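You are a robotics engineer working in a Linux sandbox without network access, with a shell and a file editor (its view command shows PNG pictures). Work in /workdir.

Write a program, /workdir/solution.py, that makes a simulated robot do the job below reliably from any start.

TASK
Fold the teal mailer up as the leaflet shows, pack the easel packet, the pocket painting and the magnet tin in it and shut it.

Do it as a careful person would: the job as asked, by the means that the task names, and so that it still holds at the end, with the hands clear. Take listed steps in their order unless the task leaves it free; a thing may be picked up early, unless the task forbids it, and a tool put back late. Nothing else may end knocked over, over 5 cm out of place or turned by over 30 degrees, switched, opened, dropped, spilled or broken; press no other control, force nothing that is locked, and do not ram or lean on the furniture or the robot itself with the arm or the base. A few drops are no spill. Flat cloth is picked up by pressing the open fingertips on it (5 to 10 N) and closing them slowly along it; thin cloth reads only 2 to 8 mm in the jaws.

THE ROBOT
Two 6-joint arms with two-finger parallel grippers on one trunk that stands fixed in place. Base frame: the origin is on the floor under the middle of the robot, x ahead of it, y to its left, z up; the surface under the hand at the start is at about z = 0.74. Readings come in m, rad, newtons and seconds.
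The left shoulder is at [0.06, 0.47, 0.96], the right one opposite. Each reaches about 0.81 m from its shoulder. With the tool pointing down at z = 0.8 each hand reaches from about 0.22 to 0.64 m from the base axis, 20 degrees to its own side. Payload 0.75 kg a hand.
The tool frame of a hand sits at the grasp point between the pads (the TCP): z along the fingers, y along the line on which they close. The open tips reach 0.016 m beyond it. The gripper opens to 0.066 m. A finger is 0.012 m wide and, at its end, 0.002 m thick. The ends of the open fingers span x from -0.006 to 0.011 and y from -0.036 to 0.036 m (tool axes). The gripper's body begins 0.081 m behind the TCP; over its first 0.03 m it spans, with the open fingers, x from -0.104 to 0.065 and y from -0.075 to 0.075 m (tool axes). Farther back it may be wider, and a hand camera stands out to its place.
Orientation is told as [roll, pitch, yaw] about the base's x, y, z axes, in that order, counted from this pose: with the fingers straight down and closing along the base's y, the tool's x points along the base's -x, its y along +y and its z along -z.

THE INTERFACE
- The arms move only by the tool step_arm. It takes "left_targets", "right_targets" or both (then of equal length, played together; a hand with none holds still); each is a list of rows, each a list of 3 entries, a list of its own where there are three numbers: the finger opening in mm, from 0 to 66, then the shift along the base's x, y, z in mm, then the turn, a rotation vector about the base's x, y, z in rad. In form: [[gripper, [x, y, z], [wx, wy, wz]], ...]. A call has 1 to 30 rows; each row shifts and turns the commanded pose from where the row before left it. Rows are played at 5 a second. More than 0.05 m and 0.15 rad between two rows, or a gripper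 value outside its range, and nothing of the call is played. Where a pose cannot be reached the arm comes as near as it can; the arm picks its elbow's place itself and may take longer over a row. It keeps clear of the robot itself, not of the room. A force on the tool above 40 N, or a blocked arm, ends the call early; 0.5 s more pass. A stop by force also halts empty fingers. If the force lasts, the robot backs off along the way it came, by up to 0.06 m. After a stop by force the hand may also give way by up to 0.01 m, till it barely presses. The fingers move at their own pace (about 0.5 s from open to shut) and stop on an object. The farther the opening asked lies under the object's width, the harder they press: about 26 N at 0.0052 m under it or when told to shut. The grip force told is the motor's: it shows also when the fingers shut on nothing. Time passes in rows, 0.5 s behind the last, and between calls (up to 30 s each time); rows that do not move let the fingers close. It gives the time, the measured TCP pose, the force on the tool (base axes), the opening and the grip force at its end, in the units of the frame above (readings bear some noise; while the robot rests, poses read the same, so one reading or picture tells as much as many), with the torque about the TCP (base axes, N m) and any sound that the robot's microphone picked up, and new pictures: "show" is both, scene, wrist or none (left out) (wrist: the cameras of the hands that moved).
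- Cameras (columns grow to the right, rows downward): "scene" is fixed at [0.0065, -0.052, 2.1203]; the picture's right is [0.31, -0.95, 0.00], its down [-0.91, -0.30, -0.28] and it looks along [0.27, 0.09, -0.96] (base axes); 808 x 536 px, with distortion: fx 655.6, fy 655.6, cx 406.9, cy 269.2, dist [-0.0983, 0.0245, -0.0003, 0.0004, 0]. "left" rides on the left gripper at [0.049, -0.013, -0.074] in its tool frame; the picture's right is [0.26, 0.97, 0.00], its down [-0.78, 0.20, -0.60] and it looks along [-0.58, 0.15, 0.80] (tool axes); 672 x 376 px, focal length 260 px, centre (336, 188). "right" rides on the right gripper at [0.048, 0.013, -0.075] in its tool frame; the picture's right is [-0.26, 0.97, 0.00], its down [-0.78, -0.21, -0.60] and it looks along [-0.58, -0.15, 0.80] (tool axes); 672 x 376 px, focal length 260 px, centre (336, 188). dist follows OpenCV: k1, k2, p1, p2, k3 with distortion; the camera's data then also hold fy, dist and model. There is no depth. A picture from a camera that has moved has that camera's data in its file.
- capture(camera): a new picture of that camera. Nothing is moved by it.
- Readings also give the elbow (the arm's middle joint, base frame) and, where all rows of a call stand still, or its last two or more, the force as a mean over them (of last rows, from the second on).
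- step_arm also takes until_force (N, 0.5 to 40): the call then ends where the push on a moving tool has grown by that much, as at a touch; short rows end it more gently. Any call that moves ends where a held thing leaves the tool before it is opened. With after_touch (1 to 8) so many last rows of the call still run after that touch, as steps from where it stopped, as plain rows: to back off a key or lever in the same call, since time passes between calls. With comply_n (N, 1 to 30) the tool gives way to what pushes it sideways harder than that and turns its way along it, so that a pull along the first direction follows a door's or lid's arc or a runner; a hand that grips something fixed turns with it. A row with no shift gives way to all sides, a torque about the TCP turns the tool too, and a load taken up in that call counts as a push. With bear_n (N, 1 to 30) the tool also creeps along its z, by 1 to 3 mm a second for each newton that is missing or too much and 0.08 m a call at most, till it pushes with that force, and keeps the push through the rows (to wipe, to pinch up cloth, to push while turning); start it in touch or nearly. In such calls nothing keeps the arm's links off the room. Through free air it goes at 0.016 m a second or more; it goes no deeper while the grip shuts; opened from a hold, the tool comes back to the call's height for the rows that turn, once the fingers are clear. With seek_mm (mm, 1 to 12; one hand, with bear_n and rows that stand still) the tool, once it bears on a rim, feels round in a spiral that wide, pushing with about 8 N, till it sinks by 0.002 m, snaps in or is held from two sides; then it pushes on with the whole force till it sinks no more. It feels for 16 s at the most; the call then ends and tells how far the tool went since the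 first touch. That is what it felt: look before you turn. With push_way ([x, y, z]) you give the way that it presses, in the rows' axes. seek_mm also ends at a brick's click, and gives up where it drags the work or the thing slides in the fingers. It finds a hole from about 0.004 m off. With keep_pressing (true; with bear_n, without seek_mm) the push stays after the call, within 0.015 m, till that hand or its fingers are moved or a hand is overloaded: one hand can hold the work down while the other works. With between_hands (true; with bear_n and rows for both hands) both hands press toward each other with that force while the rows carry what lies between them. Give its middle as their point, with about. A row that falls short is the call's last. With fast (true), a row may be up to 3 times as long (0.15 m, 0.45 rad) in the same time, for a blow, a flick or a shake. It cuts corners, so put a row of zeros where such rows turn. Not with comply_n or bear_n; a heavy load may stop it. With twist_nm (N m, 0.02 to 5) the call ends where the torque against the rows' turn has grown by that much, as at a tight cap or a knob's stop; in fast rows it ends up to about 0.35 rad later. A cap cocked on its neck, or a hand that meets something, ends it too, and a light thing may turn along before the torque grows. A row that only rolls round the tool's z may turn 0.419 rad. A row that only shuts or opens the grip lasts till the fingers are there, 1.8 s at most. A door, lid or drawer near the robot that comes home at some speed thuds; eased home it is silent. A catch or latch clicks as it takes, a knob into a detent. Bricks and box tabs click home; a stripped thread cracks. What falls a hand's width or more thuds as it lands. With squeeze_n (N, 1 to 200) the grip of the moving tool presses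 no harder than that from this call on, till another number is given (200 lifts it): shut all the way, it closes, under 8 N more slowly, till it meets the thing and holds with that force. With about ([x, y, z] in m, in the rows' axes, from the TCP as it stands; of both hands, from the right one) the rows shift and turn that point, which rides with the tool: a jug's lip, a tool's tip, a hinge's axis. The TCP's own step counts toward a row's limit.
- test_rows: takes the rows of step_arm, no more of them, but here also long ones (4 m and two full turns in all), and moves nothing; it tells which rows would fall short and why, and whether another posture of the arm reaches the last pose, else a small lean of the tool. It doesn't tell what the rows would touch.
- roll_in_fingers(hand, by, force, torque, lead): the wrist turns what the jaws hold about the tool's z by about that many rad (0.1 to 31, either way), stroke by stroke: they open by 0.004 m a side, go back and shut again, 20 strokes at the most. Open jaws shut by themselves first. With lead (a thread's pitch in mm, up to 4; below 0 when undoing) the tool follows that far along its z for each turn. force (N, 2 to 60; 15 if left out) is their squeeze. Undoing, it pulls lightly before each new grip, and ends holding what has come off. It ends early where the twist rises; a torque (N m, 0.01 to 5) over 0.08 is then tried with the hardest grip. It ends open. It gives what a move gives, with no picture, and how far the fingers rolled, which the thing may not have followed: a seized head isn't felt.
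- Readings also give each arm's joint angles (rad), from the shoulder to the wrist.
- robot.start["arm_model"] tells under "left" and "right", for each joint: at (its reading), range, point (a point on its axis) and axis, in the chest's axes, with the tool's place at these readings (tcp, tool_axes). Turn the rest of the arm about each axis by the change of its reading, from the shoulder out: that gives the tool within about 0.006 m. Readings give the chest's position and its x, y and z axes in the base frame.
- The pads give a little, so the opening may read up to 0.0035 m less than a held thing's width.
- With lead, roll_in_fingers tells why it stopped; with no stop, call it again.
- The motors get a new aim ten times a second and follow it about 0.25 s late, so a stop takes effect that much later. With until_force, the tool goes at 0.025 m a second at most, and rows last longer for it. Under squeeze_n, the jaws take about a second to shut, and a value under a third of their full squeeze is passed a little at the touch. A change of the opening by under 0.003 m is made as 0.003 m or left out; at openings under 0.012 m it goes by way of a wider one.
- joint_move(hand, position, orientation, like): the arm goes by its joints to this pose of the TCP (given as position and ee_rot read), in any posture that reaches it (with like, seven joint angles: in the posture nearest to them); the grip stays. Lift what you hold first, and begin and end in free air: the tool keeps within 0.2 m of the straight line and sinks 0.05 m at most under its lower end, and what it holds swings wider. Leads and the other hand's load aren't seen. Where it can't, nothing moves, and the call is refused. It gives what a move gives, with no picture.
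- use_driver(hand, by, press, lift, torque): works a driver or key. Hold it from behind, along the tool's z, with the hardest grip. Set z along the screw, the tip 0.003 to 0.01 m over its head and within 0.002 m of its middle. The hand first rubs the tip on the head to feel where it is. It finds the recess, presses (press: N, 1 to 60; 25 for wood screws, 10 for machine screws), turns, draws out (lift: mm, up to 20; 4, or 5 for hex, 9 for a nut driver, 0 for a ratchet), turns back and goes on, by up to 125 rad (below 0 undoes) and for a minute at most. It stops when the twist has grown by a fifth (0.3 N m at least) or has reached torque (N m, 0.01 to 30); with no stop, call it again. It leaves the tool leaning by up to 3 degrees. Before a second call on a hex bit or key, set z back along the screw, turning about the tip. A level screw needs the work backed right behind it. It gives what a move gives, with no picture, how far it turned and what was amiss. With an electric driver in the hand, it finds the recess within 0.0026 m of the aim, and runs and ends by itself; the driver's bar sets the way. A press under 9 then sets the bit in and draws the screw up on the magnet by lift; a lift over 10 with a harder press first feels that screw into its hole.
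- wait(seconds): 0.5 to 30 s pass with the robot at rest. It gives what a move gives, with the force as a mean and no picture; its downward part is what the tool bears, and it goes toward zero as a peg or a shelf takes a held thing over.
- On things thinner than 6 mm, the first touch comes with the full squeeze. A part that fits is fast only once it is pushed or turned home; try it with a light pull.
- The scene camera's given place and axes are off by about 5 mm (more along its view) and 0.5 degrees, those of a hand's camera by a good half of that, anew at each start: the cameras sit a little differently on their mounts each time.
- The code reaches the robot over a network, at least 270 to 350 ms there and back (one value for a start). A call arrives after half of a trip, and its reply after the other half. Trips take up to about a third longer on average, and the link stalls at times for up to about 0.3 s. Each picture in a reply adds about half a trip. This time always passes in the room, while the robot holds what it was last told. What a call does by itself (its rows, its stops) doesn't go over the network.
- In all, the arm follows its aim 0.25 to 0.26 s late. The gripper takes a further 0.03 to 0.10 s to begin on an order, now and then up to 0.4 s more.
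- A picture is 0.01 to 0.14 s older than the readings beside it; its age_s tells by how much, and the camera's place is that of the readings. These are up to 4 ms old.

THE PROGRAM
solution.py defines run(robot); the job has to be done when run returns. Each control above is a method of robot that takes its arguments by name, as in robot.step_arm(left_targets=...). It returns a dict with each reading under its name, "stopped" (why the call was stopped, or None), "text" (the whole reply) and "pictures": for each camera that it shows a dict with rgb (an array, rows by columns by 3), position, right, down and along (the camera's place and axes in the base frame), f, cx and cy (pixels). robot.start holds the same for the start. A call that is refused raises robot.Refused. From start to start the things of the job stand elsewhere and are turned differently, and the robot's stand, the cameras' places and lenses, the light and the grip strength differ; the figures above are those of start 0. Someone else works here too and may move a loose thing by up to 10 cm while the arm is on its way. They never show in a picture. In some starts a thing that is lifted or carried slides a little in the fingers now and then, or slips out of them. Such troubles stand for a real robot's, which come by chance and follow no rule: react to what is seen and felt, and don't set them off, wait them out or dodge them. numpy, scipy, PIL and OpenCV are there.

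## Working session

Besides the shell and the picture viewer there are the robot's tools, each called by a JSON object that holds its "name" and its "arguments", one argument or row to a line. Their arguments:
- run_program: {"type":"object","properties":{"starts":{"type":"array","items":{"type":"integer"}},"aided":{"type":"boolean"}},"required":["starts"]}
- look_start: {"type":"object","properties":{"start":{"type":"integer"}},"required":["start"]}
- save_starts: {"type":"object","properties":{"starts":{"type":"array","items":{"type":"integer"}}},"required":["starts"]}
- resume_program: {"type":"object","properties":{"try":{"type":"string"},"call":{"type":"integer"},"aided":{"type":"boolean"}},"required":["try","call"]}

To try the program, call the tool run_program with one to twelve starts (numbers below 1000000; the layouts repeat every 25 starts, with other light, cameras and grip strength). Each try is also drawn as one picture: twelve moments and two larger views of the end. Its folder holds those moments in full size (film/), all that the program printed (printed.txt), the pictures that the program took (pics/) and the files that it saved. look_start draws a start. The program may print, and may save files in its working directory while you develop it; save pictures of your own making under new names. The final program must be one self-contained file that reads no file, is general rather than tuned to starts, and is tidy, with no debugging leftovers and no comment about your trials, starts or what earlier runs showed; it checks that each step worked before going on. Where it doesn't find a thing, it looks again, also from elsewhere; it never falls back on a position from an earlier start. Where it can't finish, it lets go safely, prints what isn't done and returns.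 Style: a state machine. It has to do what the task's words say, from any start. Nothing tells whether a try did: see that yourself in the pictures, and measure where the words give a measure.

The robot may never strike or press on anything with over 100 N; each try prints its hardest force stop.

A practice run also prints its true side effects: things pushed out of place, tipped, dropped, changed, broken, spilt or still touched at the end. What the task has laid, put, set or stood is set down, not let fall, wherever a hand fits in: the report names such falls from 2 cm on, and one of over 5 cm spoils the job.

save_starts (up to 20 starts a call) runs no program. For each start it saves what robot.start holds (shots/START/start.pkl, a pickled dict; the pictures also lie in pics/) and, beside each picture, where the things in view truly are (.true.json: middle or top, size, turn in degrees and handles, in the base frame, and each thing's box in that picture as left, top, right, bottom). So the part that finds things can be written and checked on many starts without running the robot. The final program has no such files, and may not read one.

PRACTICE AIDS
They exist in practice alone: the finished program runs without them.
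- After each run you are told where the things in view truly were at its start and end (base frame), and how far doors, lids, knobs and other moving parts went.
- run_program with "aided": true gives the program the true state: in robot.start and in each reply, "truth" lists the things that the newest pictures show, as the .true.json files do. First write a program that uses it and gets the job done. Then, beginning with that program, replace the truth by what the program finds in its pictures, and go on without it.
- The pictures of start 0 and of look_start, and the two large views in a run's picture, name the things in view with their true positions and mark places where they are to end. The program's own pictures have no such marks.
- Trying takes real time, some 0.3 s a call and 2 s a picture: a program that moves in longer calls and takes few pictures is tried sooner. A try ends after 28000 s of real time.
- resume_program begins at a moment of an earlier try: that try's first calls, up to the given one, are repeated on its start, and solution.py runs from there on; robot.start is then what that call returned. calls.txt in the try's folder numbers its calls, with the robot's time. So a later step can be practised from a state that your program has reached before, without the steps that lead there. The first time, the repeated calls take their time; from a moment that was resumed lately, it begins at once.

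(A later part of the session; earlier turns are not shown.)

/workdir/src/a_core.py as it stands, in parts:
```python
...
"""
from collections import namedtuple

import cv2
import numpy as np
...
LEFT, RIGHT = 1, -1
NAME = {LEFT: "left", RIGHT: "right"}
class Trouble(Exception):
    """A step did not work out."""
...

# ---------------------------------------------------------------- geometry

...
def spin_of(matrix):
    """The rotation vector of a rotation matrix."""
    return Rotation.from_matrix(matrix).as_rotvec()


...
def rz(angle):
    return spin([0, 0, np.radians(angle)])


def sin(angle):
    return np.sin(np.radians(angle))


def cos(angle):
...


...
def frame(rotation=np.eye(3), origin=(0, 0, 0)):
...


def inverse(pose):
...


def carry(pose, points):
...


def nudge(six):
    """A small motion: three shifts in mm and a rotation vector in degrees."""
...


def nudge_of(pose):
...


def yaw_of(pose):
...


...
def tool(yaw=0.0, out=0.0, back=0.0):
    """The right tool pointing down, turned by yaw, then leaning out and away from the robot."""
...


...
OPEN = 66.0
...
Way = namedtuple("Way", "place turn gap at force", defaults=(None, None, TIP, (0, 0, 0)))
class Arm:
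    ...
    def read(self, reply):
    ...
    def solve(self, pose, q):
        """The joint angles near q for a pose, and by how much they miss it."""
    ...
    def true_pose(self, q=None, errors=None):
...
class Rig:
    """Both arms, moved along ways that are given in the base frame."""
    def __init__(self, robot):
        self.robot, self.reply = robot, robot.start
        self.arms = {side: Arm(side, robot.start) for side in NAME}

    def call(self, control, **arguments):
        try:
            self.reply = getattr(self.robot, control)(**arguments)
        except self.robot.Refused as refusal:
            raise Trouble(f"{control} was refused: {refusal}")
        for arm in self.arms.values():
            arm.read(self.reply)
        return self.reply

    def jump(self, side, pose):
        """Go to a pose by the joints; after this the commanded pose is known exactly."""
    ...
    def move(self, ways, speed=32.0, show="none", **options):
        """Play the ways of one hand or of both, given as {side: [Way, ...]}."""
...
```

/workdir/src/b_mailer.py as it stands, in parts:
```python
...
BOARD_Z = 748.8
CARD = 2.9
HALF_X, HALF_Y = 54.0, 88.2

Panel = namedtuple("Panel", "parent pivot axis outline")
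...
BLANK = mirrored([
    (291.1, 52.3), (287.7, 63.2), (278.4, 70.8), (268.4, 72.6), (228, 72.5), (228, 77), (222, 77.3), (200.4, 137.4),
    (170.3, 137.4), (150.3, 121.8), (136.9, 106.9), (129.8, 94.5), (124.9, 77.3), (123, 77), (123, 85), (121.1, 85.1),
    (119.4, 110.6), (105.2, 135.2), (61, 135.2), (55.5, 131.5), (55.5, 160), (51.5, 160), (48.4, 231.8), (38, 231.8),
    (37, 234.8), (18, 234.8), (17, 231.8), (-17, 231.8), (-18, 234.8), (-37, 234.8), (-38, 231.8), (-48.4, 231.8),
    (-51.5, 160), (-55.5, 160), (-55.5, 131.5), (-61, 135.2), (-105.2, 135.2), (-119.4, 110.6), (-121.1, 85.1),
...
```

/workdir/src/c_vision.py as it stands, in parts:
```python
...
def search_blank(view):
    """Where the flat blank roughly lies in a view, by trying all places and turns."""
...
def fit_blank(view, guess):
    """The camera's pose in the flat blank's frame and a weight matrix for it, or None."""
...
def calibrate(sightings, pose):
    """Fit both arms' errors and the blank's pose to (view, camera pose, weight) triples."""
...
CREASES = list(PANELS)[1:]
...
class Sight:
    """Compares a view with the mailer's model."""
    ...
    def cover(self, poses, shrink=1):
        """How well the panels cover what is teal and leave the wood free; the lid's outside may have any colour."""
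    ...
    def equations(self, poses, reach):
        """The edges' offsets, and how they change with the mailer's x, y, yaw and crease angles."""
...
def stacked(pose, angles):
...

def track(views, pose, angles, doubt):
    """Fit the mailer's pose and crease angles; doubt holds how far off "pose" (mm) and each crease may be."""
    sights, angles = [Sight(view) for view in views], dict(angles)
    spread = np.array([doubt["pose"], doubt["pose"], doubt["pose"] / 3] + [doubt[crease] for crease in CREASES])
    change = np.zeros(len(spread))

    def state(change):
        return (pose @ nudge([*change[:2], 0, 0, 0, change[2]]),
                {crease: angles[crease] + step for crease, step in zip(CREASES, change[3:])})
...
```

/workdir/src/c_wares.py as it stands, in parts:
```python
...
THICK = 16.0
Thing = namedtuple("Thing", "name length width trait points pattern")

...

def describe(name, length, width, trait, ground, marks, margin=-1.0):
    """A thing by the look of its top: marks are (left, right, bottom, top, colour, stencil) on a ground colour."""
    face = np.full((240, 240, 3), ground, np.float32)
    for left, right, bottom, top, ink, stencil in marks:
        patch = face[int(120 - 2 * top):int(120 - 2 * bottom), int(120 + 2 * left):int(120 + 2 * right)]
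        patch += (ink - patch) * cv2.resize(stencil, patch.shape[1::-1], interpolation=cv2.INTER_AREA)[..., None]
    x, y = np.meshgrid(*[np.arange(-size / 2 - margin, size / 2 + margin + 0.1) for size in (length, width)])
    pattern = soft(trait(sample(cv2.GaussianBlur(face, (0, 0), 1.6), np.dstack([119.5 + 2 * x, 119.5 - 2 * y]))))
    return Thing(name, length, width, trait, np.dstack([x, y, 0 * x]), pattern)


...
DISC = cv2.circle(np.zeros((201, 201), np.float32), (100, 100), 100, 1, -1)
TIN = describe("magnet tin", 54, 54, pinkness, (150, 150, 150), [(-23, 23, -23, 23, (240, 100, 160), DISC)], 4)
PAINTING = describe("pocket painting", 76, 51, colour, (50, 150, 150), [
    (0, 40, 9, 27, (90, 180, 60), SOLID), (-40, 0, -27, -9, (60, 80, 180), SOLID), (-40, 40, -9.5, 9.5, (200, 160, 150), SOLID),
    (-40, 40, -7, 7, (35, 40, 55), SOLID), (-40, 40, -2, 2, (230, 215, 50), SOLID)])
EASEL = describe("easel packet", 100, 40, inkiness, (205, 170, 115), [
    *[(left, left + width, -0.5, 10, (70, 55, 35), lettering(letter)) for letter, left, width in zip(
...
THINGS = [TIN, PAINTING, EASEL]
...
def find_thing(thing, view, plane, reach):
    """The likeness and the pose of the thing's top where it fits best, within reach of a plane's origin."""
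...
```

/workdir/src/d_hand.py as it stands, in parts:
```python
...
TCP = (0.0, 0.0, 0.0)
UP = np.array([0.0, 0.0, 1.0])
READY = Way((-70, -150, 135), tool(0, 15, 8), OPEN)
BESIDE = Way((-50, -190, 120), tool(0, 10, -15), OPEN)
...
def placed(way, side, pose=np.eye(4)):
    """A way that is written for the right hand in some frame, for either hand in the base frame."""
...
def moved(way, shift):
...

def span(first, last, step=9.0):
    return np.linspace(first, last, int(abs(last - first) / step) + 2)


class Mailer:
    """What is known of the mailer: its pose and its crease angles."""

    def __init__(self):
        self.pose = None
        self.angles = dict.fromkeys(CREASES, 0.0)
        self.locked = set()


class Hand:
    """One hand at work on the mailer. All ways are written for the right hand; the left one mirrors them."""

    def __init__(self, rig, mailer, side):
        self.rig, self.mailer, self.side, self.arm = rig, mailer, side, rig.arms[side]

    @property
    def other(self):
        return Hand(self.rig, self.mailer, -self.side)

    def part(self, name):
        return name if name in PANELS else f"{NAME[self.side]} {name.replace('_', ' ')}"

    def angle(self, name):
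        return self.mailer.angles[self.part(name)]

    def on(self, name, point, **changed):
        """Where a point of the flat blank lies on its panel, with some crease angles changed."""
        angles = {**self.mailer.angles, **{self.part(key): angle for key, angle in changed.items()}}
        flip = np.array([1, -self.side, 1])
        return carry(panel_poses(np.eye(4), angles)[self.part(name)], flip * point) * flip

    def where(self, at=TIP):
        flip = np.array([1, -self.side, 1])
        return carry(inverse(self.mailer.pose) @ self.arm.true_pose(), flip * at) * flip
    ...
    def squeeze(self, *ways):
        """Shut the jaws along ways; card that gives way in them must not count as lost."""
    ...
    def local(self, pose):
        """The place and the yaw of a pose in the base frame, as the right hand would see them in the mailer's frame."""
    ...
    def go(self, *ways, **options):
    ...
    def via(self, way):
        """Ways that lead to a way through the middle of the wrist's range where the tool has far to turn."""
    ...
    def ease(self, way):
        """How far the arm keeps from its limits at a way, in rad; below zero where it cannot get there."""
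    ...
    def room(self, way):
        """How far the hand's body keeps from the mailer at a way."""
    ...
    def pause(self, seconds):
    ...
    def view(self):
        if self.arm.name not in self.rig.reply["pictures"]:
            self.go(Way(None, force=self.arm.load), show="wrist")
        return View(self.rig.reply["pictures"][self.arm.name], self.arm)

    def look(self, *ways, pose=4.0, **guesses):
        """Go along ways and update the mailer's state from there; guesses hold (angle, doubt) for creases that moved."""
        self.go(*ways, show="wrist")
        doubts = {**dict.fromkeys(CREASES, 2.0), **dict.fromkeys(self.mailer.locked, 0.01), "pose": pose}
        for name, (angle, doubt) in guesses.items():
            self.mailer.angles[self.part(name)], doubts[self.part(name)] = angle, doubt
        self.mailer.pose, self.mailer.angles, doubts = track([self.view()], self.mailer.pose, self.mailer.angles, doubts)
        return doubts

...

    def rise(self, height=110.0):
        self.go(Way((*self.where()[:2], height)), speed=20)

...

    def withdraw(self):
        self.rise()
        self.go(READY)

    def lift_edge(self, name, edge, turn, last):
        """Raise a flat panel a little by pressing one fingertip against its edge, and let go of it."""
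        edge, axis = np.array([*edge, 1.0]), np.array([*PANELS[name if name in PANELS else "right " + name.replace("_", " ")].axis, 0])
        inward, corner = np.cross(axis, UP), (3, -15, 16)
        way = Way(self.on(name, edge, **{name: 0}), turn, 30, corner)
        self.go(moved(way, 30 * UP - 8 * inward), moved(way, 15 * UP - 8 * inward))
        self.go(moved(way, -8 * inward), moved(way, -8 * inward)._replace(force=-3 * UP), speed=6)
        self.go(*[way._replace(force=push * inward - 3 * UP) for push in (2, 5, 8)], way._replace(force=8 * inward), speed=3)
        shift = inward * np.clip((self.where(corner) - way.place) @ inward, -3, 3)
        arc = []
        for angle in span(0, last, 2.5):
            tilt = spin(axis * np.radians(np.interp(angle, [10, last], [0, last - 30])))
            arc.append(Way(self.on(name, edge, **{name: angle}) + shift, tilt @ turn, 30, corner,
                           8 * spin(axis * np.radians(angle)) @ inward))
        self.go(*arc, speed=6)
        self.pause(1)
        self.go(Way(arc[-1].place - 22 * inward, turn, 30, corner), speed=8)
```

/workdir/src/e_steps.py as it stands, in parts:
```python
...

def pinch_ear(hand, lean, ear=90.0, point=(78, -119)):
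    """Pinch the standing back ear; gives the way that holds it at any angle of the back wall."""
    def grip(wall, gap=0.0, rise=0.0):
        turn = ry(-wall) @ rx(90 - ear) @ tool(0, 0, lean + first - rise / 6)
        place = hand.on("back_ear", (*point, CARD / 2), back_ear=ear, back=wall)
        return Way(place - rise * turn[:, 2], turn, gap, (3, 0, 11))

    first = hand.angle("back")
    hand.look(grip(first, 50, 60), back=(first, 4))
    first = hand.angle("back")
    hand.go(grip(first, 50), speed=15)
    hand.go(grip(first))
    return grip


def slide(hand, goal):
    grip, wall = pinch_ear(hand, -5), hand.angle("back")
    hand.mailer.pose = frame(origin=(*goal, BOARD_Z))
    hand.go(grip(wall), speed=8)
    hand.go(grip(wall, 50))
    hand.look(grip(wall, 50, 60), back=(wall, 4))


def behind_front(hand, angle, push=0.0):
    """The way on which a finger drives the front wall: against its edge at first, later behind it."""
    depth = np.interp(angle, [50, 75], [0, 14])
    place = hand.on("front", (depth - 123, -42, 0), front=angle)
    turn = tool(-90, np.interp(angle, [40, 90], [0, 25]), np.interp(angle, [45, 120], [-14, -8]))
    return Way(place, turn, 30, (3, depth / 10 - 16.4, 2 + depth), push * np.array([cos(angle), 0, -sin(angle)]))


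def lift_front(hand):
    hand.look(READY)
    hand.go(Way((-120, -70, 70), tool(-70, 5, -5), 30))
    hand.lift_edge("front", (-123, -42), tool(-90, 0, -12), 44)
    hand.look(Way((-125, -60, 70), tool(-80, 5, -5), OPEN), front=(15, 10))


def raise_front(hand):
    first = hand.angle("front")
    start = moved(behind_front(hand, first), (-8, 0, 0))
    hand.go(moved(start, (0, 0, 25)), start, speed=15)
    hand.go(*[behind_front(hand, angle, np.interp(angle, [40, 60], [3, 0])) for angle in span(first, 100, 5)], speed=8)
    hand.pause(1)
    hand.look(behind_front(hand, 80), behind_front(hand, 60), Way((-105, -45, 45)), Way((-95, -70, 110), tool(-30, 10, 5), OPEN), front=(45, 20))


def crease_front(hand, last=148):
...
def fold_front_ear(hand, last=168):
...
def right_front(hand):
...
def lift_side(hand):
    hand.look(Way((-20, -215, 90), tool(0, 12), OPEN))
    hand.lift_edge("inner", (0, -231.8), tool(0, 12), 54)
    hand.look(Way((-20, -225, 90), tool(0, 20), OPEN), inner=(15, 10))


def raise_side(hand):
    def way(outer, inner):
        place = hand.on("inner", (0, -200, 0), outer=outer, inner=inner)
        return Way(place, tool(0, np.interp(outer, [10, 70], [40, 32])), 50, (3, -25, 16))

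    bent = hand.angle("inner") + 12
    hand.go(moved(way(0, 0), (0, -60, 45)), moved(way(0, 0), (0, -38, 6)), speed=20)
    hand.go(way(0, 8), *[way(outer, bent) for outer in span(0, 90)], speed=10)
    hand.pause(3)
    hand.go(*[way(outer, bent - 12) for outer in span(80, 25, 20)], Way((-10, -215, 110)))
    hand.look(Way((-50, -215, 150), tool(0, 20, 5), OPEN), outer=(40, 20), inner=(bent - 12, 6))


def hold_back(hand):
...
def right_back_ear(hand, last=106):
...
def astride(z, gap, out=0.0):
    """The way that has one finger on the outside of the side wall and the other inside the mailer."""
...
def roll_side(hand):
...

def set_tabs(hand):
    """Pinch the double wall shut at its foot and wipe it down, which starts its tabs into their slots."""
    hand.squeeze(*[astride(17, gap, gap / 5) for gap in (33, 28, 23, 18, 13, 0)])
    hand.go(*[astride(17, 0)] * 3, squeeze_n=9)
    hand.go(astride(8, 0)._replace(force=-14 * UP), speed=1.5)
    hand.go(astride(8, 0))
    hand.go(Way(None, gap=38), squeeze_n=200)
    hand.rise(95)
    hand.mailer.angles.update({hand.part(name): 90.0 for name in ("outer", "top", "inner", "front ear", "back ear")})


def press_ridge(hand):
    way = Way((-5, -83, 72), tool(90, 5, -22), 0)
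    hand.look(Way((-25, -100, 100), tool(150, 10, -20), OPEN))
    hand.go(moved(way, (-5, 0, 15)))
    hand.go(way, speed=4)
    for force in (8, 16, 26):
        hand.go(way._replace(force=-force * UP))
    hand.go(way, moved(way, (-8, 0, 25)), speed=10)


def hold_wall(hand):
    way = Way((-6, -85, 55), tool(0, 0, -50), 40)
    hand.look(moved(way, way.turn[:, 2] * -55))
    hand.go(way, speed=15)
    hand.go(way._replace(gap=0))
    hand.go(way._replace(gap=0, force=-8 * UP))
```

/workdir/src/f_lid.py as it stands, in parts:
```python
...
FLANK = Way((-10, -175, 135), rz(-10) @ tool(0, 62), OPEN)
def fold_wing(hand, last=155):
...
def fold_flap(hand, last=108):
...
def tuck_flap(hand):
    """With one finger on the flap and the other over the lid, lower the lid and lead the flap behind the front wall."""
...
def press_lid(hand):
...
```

```bash
cd /workdir && cp -r src /tmp/src_ctx6 && python - <<'E'
import re
def sub(f,a,b):
    s=open(f).read(); assert s.count(a)==1,(f,a,s.count(a)); open(f,'w').write(s.replace(a,b))
def between(f,a,b,new):
    s=open(f).read(); i=s.index(a); j=s.index(b,i) if b else len(s); open(f,'w').write(s[:i]+new+s[j:])
open('ed.py','w').write('''def sub(f,a,b):
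    f='/workdir/'+f; s=open(f).read(); assert s.count(a)==1,(f,a,s.count(a)); open(f,'w').write(s.replace(a,b))
def between(f,a,b,new):
    f='/workdir/'+f; s=open(f).read(); i=s.index(a); j=s.index(b,i+1) if b else len(s); open(f,'w').write(s[:i]+new+s[j:])
''')
# core
sub('src/a_core.py','self.robot, self.reply = robot, robot.start\n','self.robot, self.reply, self.clicks = robot, robot.start, 0\n')
sub('src/a_core.py','''            arm.read(self.reply)
''','''            arm.read(self.reply)
        self.clicks += sum(line.count("click") for line in self.reply["text"].splitlines() if line.startswith("heard"))
''')
sub('src/a_core.py','''# ---------------------------------------------------------------- geometry''','''def check(condition, complaint):
    if not condition:
        raise Trouble(complaint)


# ---------------------------------------------------------------- geometry''')
# vision
between('src/c_vision.py','def track(',None,'''def track(sights, pose, angles, doubt):
    """Fit the mailer's pose and crease angles; doubt holds how far off "pose" (mm) and each crease may be."""
    spread = np.array([doubt["pose"], doubt["pose"], doubt["pose"] / 3] + [doubt[crease] for crease in CREASES])

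    def state(change):
        return (pose @ nudge([*change[:2], 0, 0, 0, change[2]]),
                {crease: angles[crease] + step for crease, step in zip(CREASES, change[3:])})

    def merit(change):
        return sum(sight.score(stacked(*state(change))) for sight in sights) - 2 * ((change / spread) ** 2).sum()

    def refined(change):
        for reach in (8, 5, 3):
            poses = stacked(*state(change))
            jac, offsets = map(np.concatenate, zip(*[sight.equations(poses, reach) for sight in sights]))
            step = np.zeros(len(change))
            for _ in range(5):
                weighted = jac.T * 0.2 / (1 + ((offsets - jac @ step) / (reach / 3)) ** 2)
                step = np.linalg.solve(weighted @ jac + np.diag(spread ** -2.0), weighted @ offsets - change / spread ** 2)
            change = change + step
        return change

    best, strides = np.zeros(len(spread)), np.repeat([1.5, 0.5, 2.5], [2, 1, len(CREASES)])
    for scale in (2.5, 1.0):
        for k in np.flatnonzero(spread > 2 * strides):
            count = int(scale * spread[k] / strides[k])
            best = max(best + np.outer(np.arange(-count, count + 1) * strides[k], np.eye(len(best))[k]), key=merit)
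        finer = refined(best)
        best = finer if merit(finer) > merit(best) - 20 else best
    return state(best)


def search_mailer(sights, pose, angles):
    """Where the mailer stands if it has been moved, by trying all places and turns round its last pose."""
    shape = stacked(np.eye(4), angles)
    for reach, stride, shrink in ((126, 18, 6), (18, 6, 3), (6, 3, 2)):
        shifts = np.arange(-reach, reach + 1, stride)
        trials = [pose @ frame(rz(yaw), (x, y, 0)) for yaw in shifts[abs(shifts) < 99] / 2 for x in shifts for y in shifts]
        pose = max(trials, key=lambda trial: sum(sight.cover(trial @ shape, shrink) for sight in sights))
    return pose
''')
# wares
sub('src/c_wares.py','"name length width trait points pattern"','"name length width sure trait points pattern"')
sub('src/c_wares.py','def describe(name, length, width, trait,','def describe(name, length, width, sure, trait,')
sub('src/c_wares.py','Thing(name, length, width, trait,','Thing(name, length, width, sure, trait,')
sub('src/c_wares.py','54, 54, pinkness','54, 54, 0.75, pinkness'); sub('src/c_wares.py','76, 51, colour','76, 51, 0.68, colour'); sub('src/c_wares.py','100, 40, inkiness','100, 40, 0.75, inkiness')
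# hand
between('src/d_hand.py','class Mailer:','class Hand:','''class Mailer:
    """What is known of the mailer: its pose, its crease angles and which of them can no longer move."""

    def __init__(self):
        self.pose = None
        self.angles = dict.fromkeys(CREASES, 0.0)
        self.locked = set()

    def lock(self, creases):
        self.locked.update(creases)
        self.angles.update(dict.fromkeys(creases, 89.7))

    def update(self, views, guesses):
        """Fit the state to views and tell how far the mailer has moved; guesses hold (angle, doubt) for some creases."""
        def misfit(state):
            return np.mean([sight.misfit(stacked(*state)) for sight in sights])

        sights, before = [Sight(view) for view in views], self.pose
        expected = {**self.angles, **{crease: angle for crease, (angle, _) in guesses.items()}}
        doubts = {"pose": 4.0, **dict.fromkeys(CREASES, 2.0), **dict.fromkeys(self.locked, 0.01),
                  **{crease: doubt for crease, (_, doubt) in guesses.items()}}
        state = track(sights, before, expected, doubts)
        if misfit(state) > 0.22:
            doubts.update(dict.fromkeys(guesses, 30.0))
            trials = [track(sights, pose, angles, doubts) for angles in (expected, self.angles)
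                      for pose in (before, search_mailer(sights, before, angles))]
            state = max(trials + [state], key=lambda trial: sum(sight.score(stacked(*trial)) for sight in sights))
            check(misfit(state) < 0.35, "the mailer does not look as expected")
        self.pose, self.angles = state
        return offset(before, self.pose)


''')
sub('src/d_hand.py','''def span(''','''def offset(pose, other):
    """How far two poses lie apart, in mm; a degree counts as 2.5 mm."""
    return np.linalg.norm(nudge_of(inverse(pose) @ other) * np.repeat([1, 2.5], 3))


def span(''')
between('src/d_hand.py','    def look(','    def lift_edge(','''    def look(self, *ways, **guesses):
        """Go along ways and update the mailer's state from there; guesses hold (angle, doubt) for creases that moved."""
        self.go(*ways, show="wrist")
        shift = self.mailer.update([self.view()], {self.part(name): guess for name, guess in guesses.items()})
        check(shift < 35, "the mailer has moved")

    def hold(self, x, y, turn, gap, force=15.0):
        """Press the card onto the board with both fingertips."""
        way = Way((x, y, CARD), turn, gap)
        self.go(*self.via(moved(way, max(20, self.where()[2] - 30) * UP)), moved(way, 20 * UP))
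        self.go(way, way._replace(force=-force / 2 * UP), way._replace(force=-force * UP), speed=8)
        check(self.where()[2] < 12, "the fingers did not get down to the card")

    def rise(self, height=110.0):
        x, y, z = self.where()
        self.go(Way((x, y, max(z, height))), speed=20)

    def unpinch(self, gap=30.0):
        self.go(Way(None))
        self.go(Way(None, gap=gap))
        self.go(Way(self.where() - 50 * self.turn()[:, 2]), speed=15)

    def withdraw(self):
        self.rise()
        self.look(READY)

''')
sub('src/d_hand.py','''        self.go(*[way._replace(force=push * inward''','''        check(self.where(corner)[2] < 8, "the finger did not get down to the board")
        self.go(*[way._replace(force=push * inward''')
# steps
sub('src/e_steps.py','''def pinch_ear(''','''BY_EAR = Way((55, -165, 95), tool(0, 15), OPEN)


def hold_in_line(hand):
    """Hold the flat back wall down, in line with the other hand's push on its ear."""
    spots = [(-15, 15)] if hand.angle("back_ear") > 30 else [(-50, 30), (-62, 35), (-74, 38)]
    y, lean = max(spots, key=lambda spot: min(0.2, hand.ease(Way((88, spot[0], 40), tool(90, spot[1])))))
    hand.hold(88, y, tool(90, lean), 50, 16)


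def lift_back_ear(hand):
    hand.look(BY_EAR)
    hand.lift_edge("back_ear", (85, -135.2), tool(0, 12), 44)
    hand.look(BY_EAR, back_ear=(15, 10))
    check(hand.angle("back_ear") > 8, "a back ear did not lift")


def fold_back_ear(hand, last):
    def way(angle):
        turn = tool(0, np.interp(angle, [60, 150], [40, 32]))
        return Way(hand.on("back_ear", (85, -123, 0), back_ear=angle), turn, 40, (3, -20, 16))

    first = max(4, hand.angle("back_ear") - 20)
    hand.go(moved(way(first), (0, -28, 35)), moved(way(first), (0, -23, 0)), speed=15)
    hand.go(*map(way, span(first, last)), speed=7)
    hand.pause(3)
    hand.go(*map(way, span(last, 60, 18)), moved(way(60), (0, -25, 45)))
    hand.look(BY_EAR, back_ear=(90, 15))


def pinch_ear(''')
between('src/e_steps.py','''    hand.go(grip(first))
''','def behind_front','''    hand.go(grip(first))
    check(0.7 < hand.arm.gap < 6, "the back ear is not in the jaws")
    return grip


def slide_by_ear(hand, goal):
    grip, wall = pinch_ear(hand, -5), hand.angle("back")
    hand.drag(grip(wall), goal)
    hand.go(grip(wall, 50))
    hand.look(grip(wall, 50, 60), back=(wall, 4))


def raise_back(hand):
    first = hand.angle("back")
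    lean = min(15, 5 + first / 2, 42 - first)
    last = min(88, first + lean + 47)
    grip, rest = pinch_ear(hand, lean), 0.6 * (last - 20)
    hand.go(*map(grip, span(hand.angle("back"), last, 5)), speed=7)
    hand.pause(3)
    hand.go(*map(grip, span(last, rest)), speed=10)
    hand.go(grip(rest, 50))
    hand.look(grip(rest, 50, 60), Way((60, -130, 110), tool(0, 20, -10)), back=(rest, 8), lid=(0, 4))


''')
sub('src/d_hand.py','''    def rise(''','''    def drag(self, way, goal):
        """Slide the mailer, which the jaws grip at a way, to a pose."""
        try:
            self.rig.move({self.side: [placed(way, self.side, goal)]}, speed=8)
        finally:
            grip = placed(way, self.side)
            pose = self.arm.true_pose() @ inverse(frame(grip.turn, grip.place - grip.turn @ grip.at))
            self.mailer.pose = frame(rz(yaw_of(pose)), (*pose[:2, 3], BOARD_Z))

    def rise(''')
sub('src/e_steps.py','''OPEN), front=(15, 10))
''','''OPEN), front=(15, 10))
    check(hand.angle("front") > 6, "the front wall did not lift")
''')
sub('src/e_steps.py','''OPEN), front=(45, 20))
''','''OPEN), front=(45, 20))
    check(hand.angle("front") > 32, "the front wall did not rise")
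''')
sub('src/e_steps.py','''OPEN), inner=(15, 10))
''','''OPEN), inner=(15, 10))
    check(hand.angle("inner") > 7, "a side wall did not lift")
''')
sub('src/e_steps.py','''inner=(bent - 12, 6))
''','''inner=(bent - 12, 6))
    check(hand.angle("outer") > 25, "a side wall did not rise")
''')
between('src/e_steps.py','def set_tabs','def press_ridge','''def set_tabs(hand):
    """Pinch the double wall shut at its foot and wipe it down, till its tabs click into their slots."""
    for force in (14, 17, 20):
        hand.squeeze(*[astride(17, gap, gap / 5) for gap in (33, 28, 23, 18, 13, 0)])
        hand.go(*[astride(17, 0)] * 3, squeeze_n=force - 5)
        hand.go(astride(8, 0)._replace(force=-force * UP), speed=1.5)
        hand.go(astride(8, 0))
        hand.go(Way(None, gap=38), squeeze_n=200)
        if hand.rig.clicks >= 2:
            break
        hand.go(astride(17, 38, 6), speed=4)
    hand.rise(95)


''')
sub('src/e_steps.py','''    hand.look(Way((-25, -100, 100), tool(150, 10, -20), OPEN))
''','''    hand.look(Way((-25, -100, 100), tool(150, 10, -20), OPEN), **dict.fromkeys(SIDE, (90, 2)))
    check(hand.angle("outer") > 80, "a side wall has sprung open")
''')
sub('src/e_steps.py','''    hand.go(way, moved(way, (-8, 0, 25)), speed=10)
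''','''    hand.go(way, moved(way, (-8, 0, 25)), speed=10)
    check(hand.rig.clicks, "the tabs of a side wall did not click")
    hand.mailer.lock([hand.part(name) for name in SIDE])
''')
sub('src/e_steps.py','''BY_EAR = Way''','''SIDE = ("outer", "top", "inner", "front_ear", "back_ear")
ON_WALL = Way((-6, -85, 55), tool(0, 0, -50), 0)
BY_EAR = Way''')
between('src/e_steps.py','def hold_wall',None,'''def hold_wall(hand, force=8.0):
    way = ON_WALL._replace(gap=40)
    hand.look(moved(way, way.turn[:, 2] * -55))
    hand.go(way, speed=15)
    hand.go(ON_WALL)
    check(5 < hand.arm.gap < 13, "the side wall is not in the jaws")
    hand.go(ON_WALL._replace(force=-force * UP))


def leave_wall(hand):
    hand.unpinch(36)
    hand.go(BESIDE)
''')
E
sed -i 's/, show="wrist")$/)/' src/f_lid.py src/e_steps.py
cat > src/f_pack.py <<'E'


# ----------------------------------------------------------------- packing

def outline_of(thing, pose):
    """Points round a thing, seen from above."""
    turns = np.arange(0, 360, 15)
    ring = np.c_[cos(turns), sin(turns), 0 * turns]
    ring = ring if thing is TIN else ring / abs(ring).max(1, keepdims=True)
    return carry(pose, ring * [thing.length / 2, thing.width / 2, 0])[:, :2]


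def box(x, y):
    return np.array([(x[0], y[0]), (x[1], y[0]), (x[1], y[1]), (x[0], y[1])], float)


class Space:
    """The part of the board that the blank and the fingers need on its way through some poses."""

    CELL, CORNER = 2.0, np.array([0.0, -800.0])

    def __init__(self, poses):
        free = np.ones((800, 450), np.uint8)
        shapes = [(pose, box((60, 110), (-185, 185))) for pose in poses[:-2]]
        shapes += [(pose, box((-35, 35), (-278, 278))) for pose in poses[-2:]]
        shapes += [(a + (b - a) * part, BLANK) for a, b in zip(poses, poses[1:]) for part in np.linspace(0, 1, 20)]
        for pose, shape in shapes:
            cv2.fillPoly(free, [self.cells(carry(pose, np.insert(shape, 2, 0, axis=1))[:, :2])], 0)
        self.distances = cv2.distanceTransform(free, cv2.DIST_L2, 5) * self.CELL

    def cells(self, points):
        return np.clip((points - self.CORNER) / self.CELL, 0, [449, 799]).astype(np.int32)

    def distance(self, points):
        columns, rows = self.cells(points).T
        return self.distances[rows, columns].min()


def free_spot(thing, pose, side, space, board, others):
    """The nearest pose on one side of the board at which a thing is out of the way."""
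    def margin(spot):
        outline = outline_of(thing, spot)
        on_board = BOARD_SIZE / 2 - abs(carry(inverse(board), np.insert(outline, 2, 0, axis=1))[:, :2])
        apart = np.linalg.norm(outline[:, None] - others, axis=2).min(initial=99)
        return min(space.distance(outline) - 22, on_board.min() - 3, apart - 35, 0)

    yaws = [yaw_of(pose)] + [90 * whole(yaw_of(pose) / 90) for whole in (np.floor, np.ceil) if thing is not TIN]
    spots = [frame(rz(yaw), (x, side * y, pose[2, 3])) for yaw in yaws for x in range(260, 571, 10) for y in range(200, 521, 10)]
    return max(spots, key=lambda spot: 50 * margin(spot) - offset(pose, spot))


def grasp_for(hand, thing, pose, leans, others, goal=None):
    """The best way to take a thing by its width, with the tool leaning along its length, and to bring it to a goal."""
    def merit(way):
        base = placed(way, hand.side, hand.mailer.pose)
        tips = base.place[:2] + np.outer([-38, 38], base.turn[:2, 1])
        apart = np.linalg.norm(tips[:, None] - others, axis=2).min(initial=20)
        swing = np.linalg.norm(spin_of(way.turn @ hand.turn().T))
        ends = [way, Way(way.place + goal_place - place, rz(goal_yaw - yaw) @ way.turn)]
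        return min(*[hand.ease(end) / 0.25 for end in ends], *[(hand.room(end) - 3) / 15 for end in ends],
                   (apart - 3) / 15, 1.0) - 0.03 * swing

    (place, yaw), (goal_place, goal_yaw) = hand.local(pose), hand.local(pose if goal is None else goal)
    way = max((Way(place - (THICK - 3) * UP, rz(yaw + turn) @ tool(0, 0, lean), OPEN)
               for turn in range(0, 360, 20 if thing is TIN else 180) for lean in leans), key=merit)
    check(hand.ease(way) > 0, f"the {thing.name} is out of reach")
    return way


def pick(hand, thing, pose, *choices):
    """Take a thing up; gives its top's pose in the tool's frame."""
    for reach in (110, 50, 50, 50):
        hand.go(*hand.via(moved(grasp_for(hand, thing, pose, *choices), 70 * UP)), show="wrist")
        score, seen = find_thing(thing, hand.view(), frame(origin=pose[:3, 3]), reach)
        check(score > thing.sure, f"the {thing.name} is not where it was seen")
        seen = frame(pose[:3, :3], seen[:3, 3]) if thing is TIN else seen
        change, pose = offset(pose, seen), seen
        if change < 15:
            break
    way = grasp_for(hand, thing, pose, *choices)
    hand.go(*hand.via(moved(way, 40 * UP)), moved(way, 25 * UP), show="wrist")
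    score, seen = find_thing(thing, hand.view(), frame(origin=pose[:3, 3]), 20)
    check(score > thing.sure - 0.1 and np.linalg.norm((seen - pose)[:3, 3]) < 6, f"the {thing.name} has moved")
    hand.go(moved(way, 10 * UP), way, speed=8)
    check(hand.where()[2] < way.place[2] + 8, f"the fingers did not get down beside the {thing.name}")
    hand.go(way._replace(gap=0), *[Way(None)] * 4, squeeze_n=14)
    held = inverse(hand.arm.true_pose()) @ pose
    held[1, 3] = 0
    hand.go(moved(way, 26 * UP)._replace(gap=0), speed=10, show="wrist")
    return in_hand(hand, thing, held)


def in_hand(hand, thing, held):
    """Check that a thing is still in the jaws, and see where."""
    check(abs(hand.arm.gap - thing.width + 1) < 5, f"the {thing.name} is not in the jaws")
    score, seen = find_thing(thing, hand.view(), hand.arm.true_pose() @ held, 30)
    return inverse(hand.arm.true_pose()) @ seen if score > thing.sure - 0.05 else held


def set_down(hand, thing, held, place, turn):
    """Lower a held thing till the middle of its underside is at a place, and let go."""
    way = Way(place, turn, 0, carry(held, -THICK * UP) * [1, -hand.side, 1])
    height = hand.where(way.at)[2] - place[2]
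    hand.go(moved(way, height * UP), moved(way, 12 * UP), moved(way, 5 * UP), moved(way, -UP), speed=14)
    hand.go(Way(None, gap=min(OPEN, thing.width + 13)), squeeze_n=200)
    hand.go(Way(hand.where() + max(height, 45) * UP), speed=14)


def set_aside(hand, thing, pose, goal, others):
    held = pick(hand, thing, pose, [0], others, goal)
    (_, yaw), (place, goal_yaw) = hand.local(hand.arm.true_pose() @ held), hand.local(goal)
    set_down(hand, thing, held, place - THICK * UP, rz(0 if thing is TIN else goal_yaw - yaw) @ hand.turn())
    hand.rise(140)


def pack(hand, thing, pose, level, others):
    """Lay a thing in the middle of the mailer, on top of what is there up to a level."""
    crosswise = thing.length > 85
    turn = tool(-90, 0, -17) if crosswise else tool(180, 0, -13)
    held = pick(hand, thing, pose, [0 if crosswise else 13], others)
    x, y, z = hand.where()
    hand.go(Way((x, min(y, -300), z)), Way((min(x, 0), min(y, -300), z)))
    hand.go(*hand.via(Way((-40, -265, z), turn)))
    hand.other.look(BESIDE)
    hand.go(Way((-25, -170, 92)), Way((-25, -25, 92)), Way((0, 0, 92)), show="wrist")
    held = in_hand(hand, thing, held)
    set_down(hand, thing, held, np.array([5, 0, level + (5.5 if crosswise else 0)]), turn)
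    hand.go(Way((-15, 0, 105), gap=OPEN), show="wrist")
    inside = lies_inside(hand, thing, level)
    hand.go(Way((-35, -60, 110)), Way((-50, -190, 120)))
    hand.look(*hand.via(BESIDE))
    check(inside, f"the {thing.name} does not lie in the mailer")


def lies_inside(hand, thing, level):
    """Whether the hand's camera shows a thing in the mailer, clear of where the wings and the flap go."""
    score, seen = find_thing(thing, hand.view(), hand.mailer.pose @ frame(origin=(0, 0, level + THICK)), 60)
    outline = outline_of(thing, inverse(hand.mailer.pose) @ seen)
    return score > thing.sure and (outline.min(0) > (-48, -75)).all() and (outline.max(0) < (58, 75)).all()
E
cat > src/g_job.py <<'E'


# --------------------------------------------------------------------- job

PARK = Way((330, -300, 960), tool(45, 5), OPEN, TCP)
OVERVIEW = Way((-70, -175, 200), tool(0, 15, 0), OPEN)
SURVEY = [((300, -150, 900), tool(-10, 15)), ((370, -140, 850), tool(20, 45)), ((320, -220, 855), tool(75, 0, -10)),
          ((420, -90, 870), tool(95, 25, 15)), ((480, -230, 915), tool(125, 20)), ((400, -130, 885), tool(175, 25, -10))]
LOOKOUTS = [(280, -300, 975, 0), (430, -300, 975, 0), (350, -430, 940, -30), (500, -380, 940, 0), (400, -260, 950, 40),
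            (330, -300, 950, 170), (260, -200, 950, 60)]
FAR, NEAR = frame(origin=(405, 0, BOARD_Z)), frame(origin=(360, -10, BOARD_Z))
TRIES = 4


class Job:
    """The states of the job. Each does what is still missing of its step, or raises Trouble."""

    def __init__(self, robot):
        self.rig, self.mailer = Rig(robot), Mailer()
        self.left, self.right = (Hand(self.rig, self.mailer, side) for side in (LEFT, RIGHT))
        self.board, self.places, self.packed, self.troubles = None, {}, 0, 0

    # ---- helpers

    def hand_for(self, pose):
        return self.left if (inverse(self.mailer.pose) @ pose)[1, 3] > 0 else self.right

    def nearer_hand(self):
        return self.left if self.mailer.pose[1, 3] > 0 else self.right

    def middle(self):
        """The place between the arms to which the blank can go while it is flat."""
        return frame(origin=(min(self.board[0, 3] - 70, 345), 0, BOARD_Z))

    def others(self, thing):
        return np.concatenate([np.zeros((0, 2))] + [outline_of(other, self.places[other.name])
                                                    for other in THINGS[self.packed:] if other is not thing])

    def bring(self, goal, hand, within=14.0):
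        """Slide the mailer to a pose, by a back ear or by a finished side wall."""
        for _ in range(2):
            if offset(goal, self.mailer.pose) < within:
                return
            if self.mailer.locked:
                hold_wall(self.right, 0)
                self.right.drag(ON_WALL, goal)
                leave_wall(self.right)
                self.right.look(BESIDE)
            else:
                slide_by_ear(hand, goal)
                hand.withdraw()
        check(offset(goal, self.mailer.pose) < within + 12, "the mailer did not slide to its place")

    def find_things(self):
        """Look over the board from one place after another till all things that are still to pack are found."""
        self.places = {}
        for x, y, z, yaw in np.roll(LOOKOUTS, -self.troubles, axis=0):
            ways = {}
            for hand in (self.left, self.right):
                place, straight = hand.local(frame(origin=(x, -hand.side * y, z)))
                ways[hand.side] = [placed(way, hand.side, self.mailer.pose) for way in hand.via(Way(place, tool(yaw + straight), OPEN))]
            self.rig.move(ways, 45, "wrist")
            for thing in THINGS[self.packed:]:
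                if thing.name not in self.places:
                    score, pose = max((find_thing(thing, hand.view(), frame(origin=(500, 300 * hand.side, BOARD_Z + THICK)), 280)
                                       for hand in (self.left, self.right)), key=lambda found: found[0])
                    if score > thing.sure:
                        self.places[thing.name] = pose
            if len(self.places) + self.packed == len(THINGS):
                return
        raise Trouble("not all things are to be seen")

    # ---- states

    def survey(self):
        """find the flat mailer"""
        sightings, pose = [], None
        for side in NAME:
            way = placed(PARK, side)
            self.rig.jump(side, frame(way.turn, way.place))
        for hand in (self.left, self.right):
            for place, turn in SURVEY:
                shift = np.zeros(3) if pose is None else (pose[:3, 3] - [335, 0, BOARD_Z]) * 0.4
                self.rig.move({hand.side: [placed(Way(place, turn, OPEN, TCP), hand.side, frame(origin=shift))]}, 45, "wrist")
                guess = search_blank(hand.view())
                fit = None if guess is None else fit_blank(hand.view(), guess)
                if fit:
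                    pose = guess
                    sightings.append((hand.view(), *fit))
            self.rig.move({hand.side: [placed(PARK, hand.side)]}, 45)
            check(sum(view.arm is hand.arm for view, _, _ in sightings) >= 4, "the flat mailer is not to be seen")
        pose, miss = calibrate(sightings, pose)
        check(miss < 12, "the views of the flat mailer do not agree")
        self.mailer.pose, self.board = pose, pose @ frame(origin=(80, 0, 0))

    def clear_space(self):
        """make room for the folding"""
        for _ in range(len(THINGS) + 2):
            self.find_things()
            space = Space([self.mailer.pose, *([self.middle()] if self.right.angle("back") < 15 else []), FAR, NEAR])
            blocking = [thing for thing in THINGS if space.distance(outline_of(thing, self.places[thing.name])) < 8]
            if not blocking:
                return
            thing = max(blocking, key=lambda thing: abs(self.places[thing.name][1, 3]))
            pose = self.places[thing.name]
            hand, others = self.hand_for(pose), self.others(thing)
            set_aside(hand, thing, pose, free_spot(thing, pose, hand.side, space, self.board, others), others)
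        raise Trouble("things are still in the way")

    def stand_back_ear(self, hand):
        if hand.angle("back_ear") > 85:
            return
        holder = hand.other
        holder.look(READY)
        hold_in_line(holder)
        if hand.angle("back_ear") < 9:
            lift_back_ear(hand)
        if holder.angle("back_ear") > 30:
            holder.rise(75)
            holder.hold(-20, -50, tool(90, 35), 50, 16)
        hand.look(BY_EAR)
        for last in (155, 163, 168):
            if hand.angle("back_ear") < 87:
                fold_back_ear(hand, last)
        holder.withdraw()
        check(hand.angle("back_ear") > 80, "a back ear does not stand")

    def fold_back_ears(self):
        """fold the back ears"""
        first = max((self.nearer_hand(), self.nearer_hand().other), key=lambda hand: hand.angle("back_ear") > 30)
        self.stand_back_ear(first)
        self.bring(self.middle(), first, 30)
        self.stand_back_ear(first.other)

    def raise_back_wall(self):
        """raise the back wall"""
        self.left.withdraw()
        self.bring(self.middle(), self.right, 45)
        for _ in range(3):
            if self.right.angle("back") < 35:
                raise_back(self.right)
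        check(self.right.angle("back") > 30, "the back wall does not stay up")

    def raise_front_wall(self):
        """raise the front wall"""
        self.bring(FAR, self.right)
        if self.right.angle("front") < 33:
            self.left.look(READY)
            self.left.hold(3, -30, tool(-90, 15), 60, 18)
            if self.right.angle("front") < 7:
                lift_front(self.right)
            raise_front(self.right)
            self.left.rise(25)
        self.left.hold(38, -30, tool(-90, 15), 24, 16)
        for last in (148, 154):
            if self.right.angle("front") < 81:
                crease_front(self.right, last)
        self.left.withdraw()
        check(self.right.angle("front") > 74, "the front wall does not stand")

    def fold_front_ears(self):
        """fold the front ears"""
        self.bring(FAR, self.right, 25)
        for hand in (self.left, self.right):
            if hand.angle("front_ear") < 87:
                hand.other.hold(-4, -25, tool(-90, 14), 60, 18)
                hand.look(READY, front=(hand.angle("front"), 4))
                for last in (168, 173):
                    if hand.angle("front_ear") < 87:
                        fold_front_ear(hand, last)
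                hand.other.withdraw()
                check(hand.angle("front_ear") > 84, "a front ear does not stay in")

    def raise_right_wall(self):
        """raise the right side wall"""
        self.bring(NEAR, self.left)
        if self.right.angle("outer") < 26:
            self.left.hold(-4, -25, tool(-90, 14), 60, 18)
            self.start_side(self.right)
            self.left.withdraw()

    def start_side(self, hand):
        if hand.angle("inner") < 8:
            lift_side(hand)
        if hand.angle("outer") < 26:
            raise_side(hand)

    def finish_side(self, hand):
        self.rig.clicks = 0
        roll_side(hand)
        set_tabs(hand)
        press_ridge(hand)

    def lock_right_wall(self):
        """roll the right side wall in"""
        self.bring(NEAR, self.left, 20)
        hold_back(self.left)
        self.right.look(READY)
        right_front(self.right)
        if self.right.angle("back_ear") < 87:
            right_back_ear(self.right)
        self.finish_side(self.right)

    def lock_left_wall(self):
        """raise the left side wall and roll it in"""
        held = self.left.arm.gap_aimed == 0
        if not held:
            self.bring(NEAR, self.right, 25)
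        hold_wall(self.right)
        if held:
            self.left.unpinch()
        self.left.look(BESIDE, back=(86, 4), back_ear=(self.left.angle("back_ear"), 8))
        if self.left.angle("back_ear") < 87:
            right_back_ear(self.left)
        self.start_side(self.left)
        self.finish_side(self.left)
        self.mailer.lock(["front", "back"])
        self.left.go(BESIDE)
        leave_wall(self.right)

    def pack_things(self):
        """pack the magnet tin, the pocket painting and the easel packet"""
        self.right.look(BESIDE)
        self.bring(NEAR, self.right, 25)
        self.find_things()
        for thing in THINGS[self.packed:]:
            pose = self.places[thing.name]
            hand = self.hand_for(pose)
            hand.other.go(*hand.other.via(BESIDE))
            pack(hand, thing, pose, CARD + THICK * self.packed, self.others(thing))
            self.packed += 1

    def fold_lid_parts(self):
        """fold the lid's wings and tuck flap"""
        self.bring(NEAR, self.right, 30)
        for hand in (self.left, self.right):
            flap = hand is self.right and hand.angle("flap") < 50
            if flap or hand.angle("wing") < 82:
                hold_wall(hand.other)
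                hand.go(BESIDE, FLANK)
                if flap:
                    fold_flap(hand)
                for last in (155, 163):
                    if hand.angle("wing") < 82:
                        fold_wing(hand, last)
                hand.go(BESIDE)
                leave_wall(hand.other)
                check(hand.angle("wing") > 78, "a wing does not stay in")
        check(self.right.angle("flap") > 45, "the tuck flap does not stay bent")

    def shut_lid(self):
        """shut the lid"""
        self.bring(NEAR, self.right, 35)
        if self.right.angle("lid") < 70:
            tuck_flap(self.right)
        press_lid(self.right)
        self.look_over(["lid"])
        check(self.right.angle("lid") > 85, "the lid does not stay shut")

    # ---- after trouble

    def let_go(self):
        """Set down what the hands carry, let go of the card and draw the hands clear of it."""
        for hand in (self.left, self.right):
            try:
                hand.back_off()
            except Trouble as trouble:
                print(f"The {hand.arm.name} hand could not draw back: {trouble}.")

    def look_over(self, creases):
        self.rig.move({hand.side: [placed(way, hand.side, self.mailer.pose) for way in hand.via(OVERVIEW)]
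                       for hand in (self.left, self.right)}, show="wrist")
        self.mailer.update([self.left.view(), self.right.view()],
                           {crease: (self.mailer.angles[crease], 25) for crease in creases if crease not in self.mailer.locked})

    def recover(self, creases):
        """See anew how everything lies."""
        if self.mailer.pose is not None:
            self.let_go()
            self.look_over(creases)
            if "back" not in self.mailer.locked:
                self.clear_space()


def both(*parts):
    return [f"{side} {part}" for part in parts for side in NAME.values()]


# Each state, with the creases that it moves.
STATES = [
    (Job.survey, []),
    (Job.clear_space, []),
    (Job.fold_back_ears, both("back ear")),
    (Job.raise_back_wall, ["back", *both("back ear")]),
    (Job.raise_front_wall, ["front", *both("front ear")]),
    (Job.fold_front_ears, ["front", *both("front ear")]),
    (Job.raise_right_wall, ["right outer", "right inner"]),
    (Job.lock_right_wall, ["back", "front", "right outer", "right top", "right inner", *both("back ear")]),
    (Job.lock_left_wall, ["left outer", "left top", "left inner", "left back ear"]),
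    (Job.pack_things, ["lid"]),
    (Job.fold_lid_parts, ["lid", "flap", *both("wing")]),
    (Job.shut_lid, ["lid", "flap"]),
]


def work(job, state=0):
    """Go through the states; one that meets trouble is entered again after a fresh look."""
    while state < len(STATES):
        step, creases = STATES[state]
        try:
            if job.troubles:
                job.recover(creases)
            step(job)
            state, job.troubles = state + 1, 0
        except Trouble as trouble:
            print(f"Trouble in the step '{step.__doc__}': {trouble}.")
            job.troubles += 1
            if job.troubles == TRIES:
                break
    return [step.__doc__ for step, _ in STATES[state:]]


def run(robot):
    job = Job(robot)
    undone = work(job)
    if undone and job.mailer.pose is not None:
        job.let_go()
    print("Not done: " + "; ".join(undone) + "." if undone else "The mailer is folded, packed and shut.")
E
python - <<'E'
exec(open('/workdir/ed.py').read())
sub('src/b_mailer.py','CARD = 2.9\nHALF_X, HALF_Y = 54.0, 88.2\n','BOARD_SIZE = np.array([450.0, 820.0])\nCARD = 2.9\n')
sub('src/d_hand.py','''    def withdraw(''','''    def back_off(self):
        """Leave whatever the hand is at: a carried thing is lowered first, and the fingers go out along their length."""
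        carrying = self.arm.gap_aimed == 0 and self.arm.gap > 25
        if carrying:
            with suppress(Trouble):
                self.go(Way((*self.where()[:2], 3)), speed=5, until_force=10)
        gap = min(OPEN, self.arm.gap + 25) if self.arm.gap > self.arm.gap_aimed + 0.7 else None
        self.go(Way(None))
        self.go(Way(None, gap=gap), squeeze_n=200)
        if abs(self.where()[1]) < 140 or self.where()[2] < 85:
            self.go(Way(self.where() - 60 * self.turn()[:, 2]), speed=15)
        self.rise(125)

    def withdraw(''')
sub('src/a_core.py','from collections import namedtuple\n','from collections import namedtuple\nfrom contextlib import suppress\n')
E
```

```text
(no output)
```

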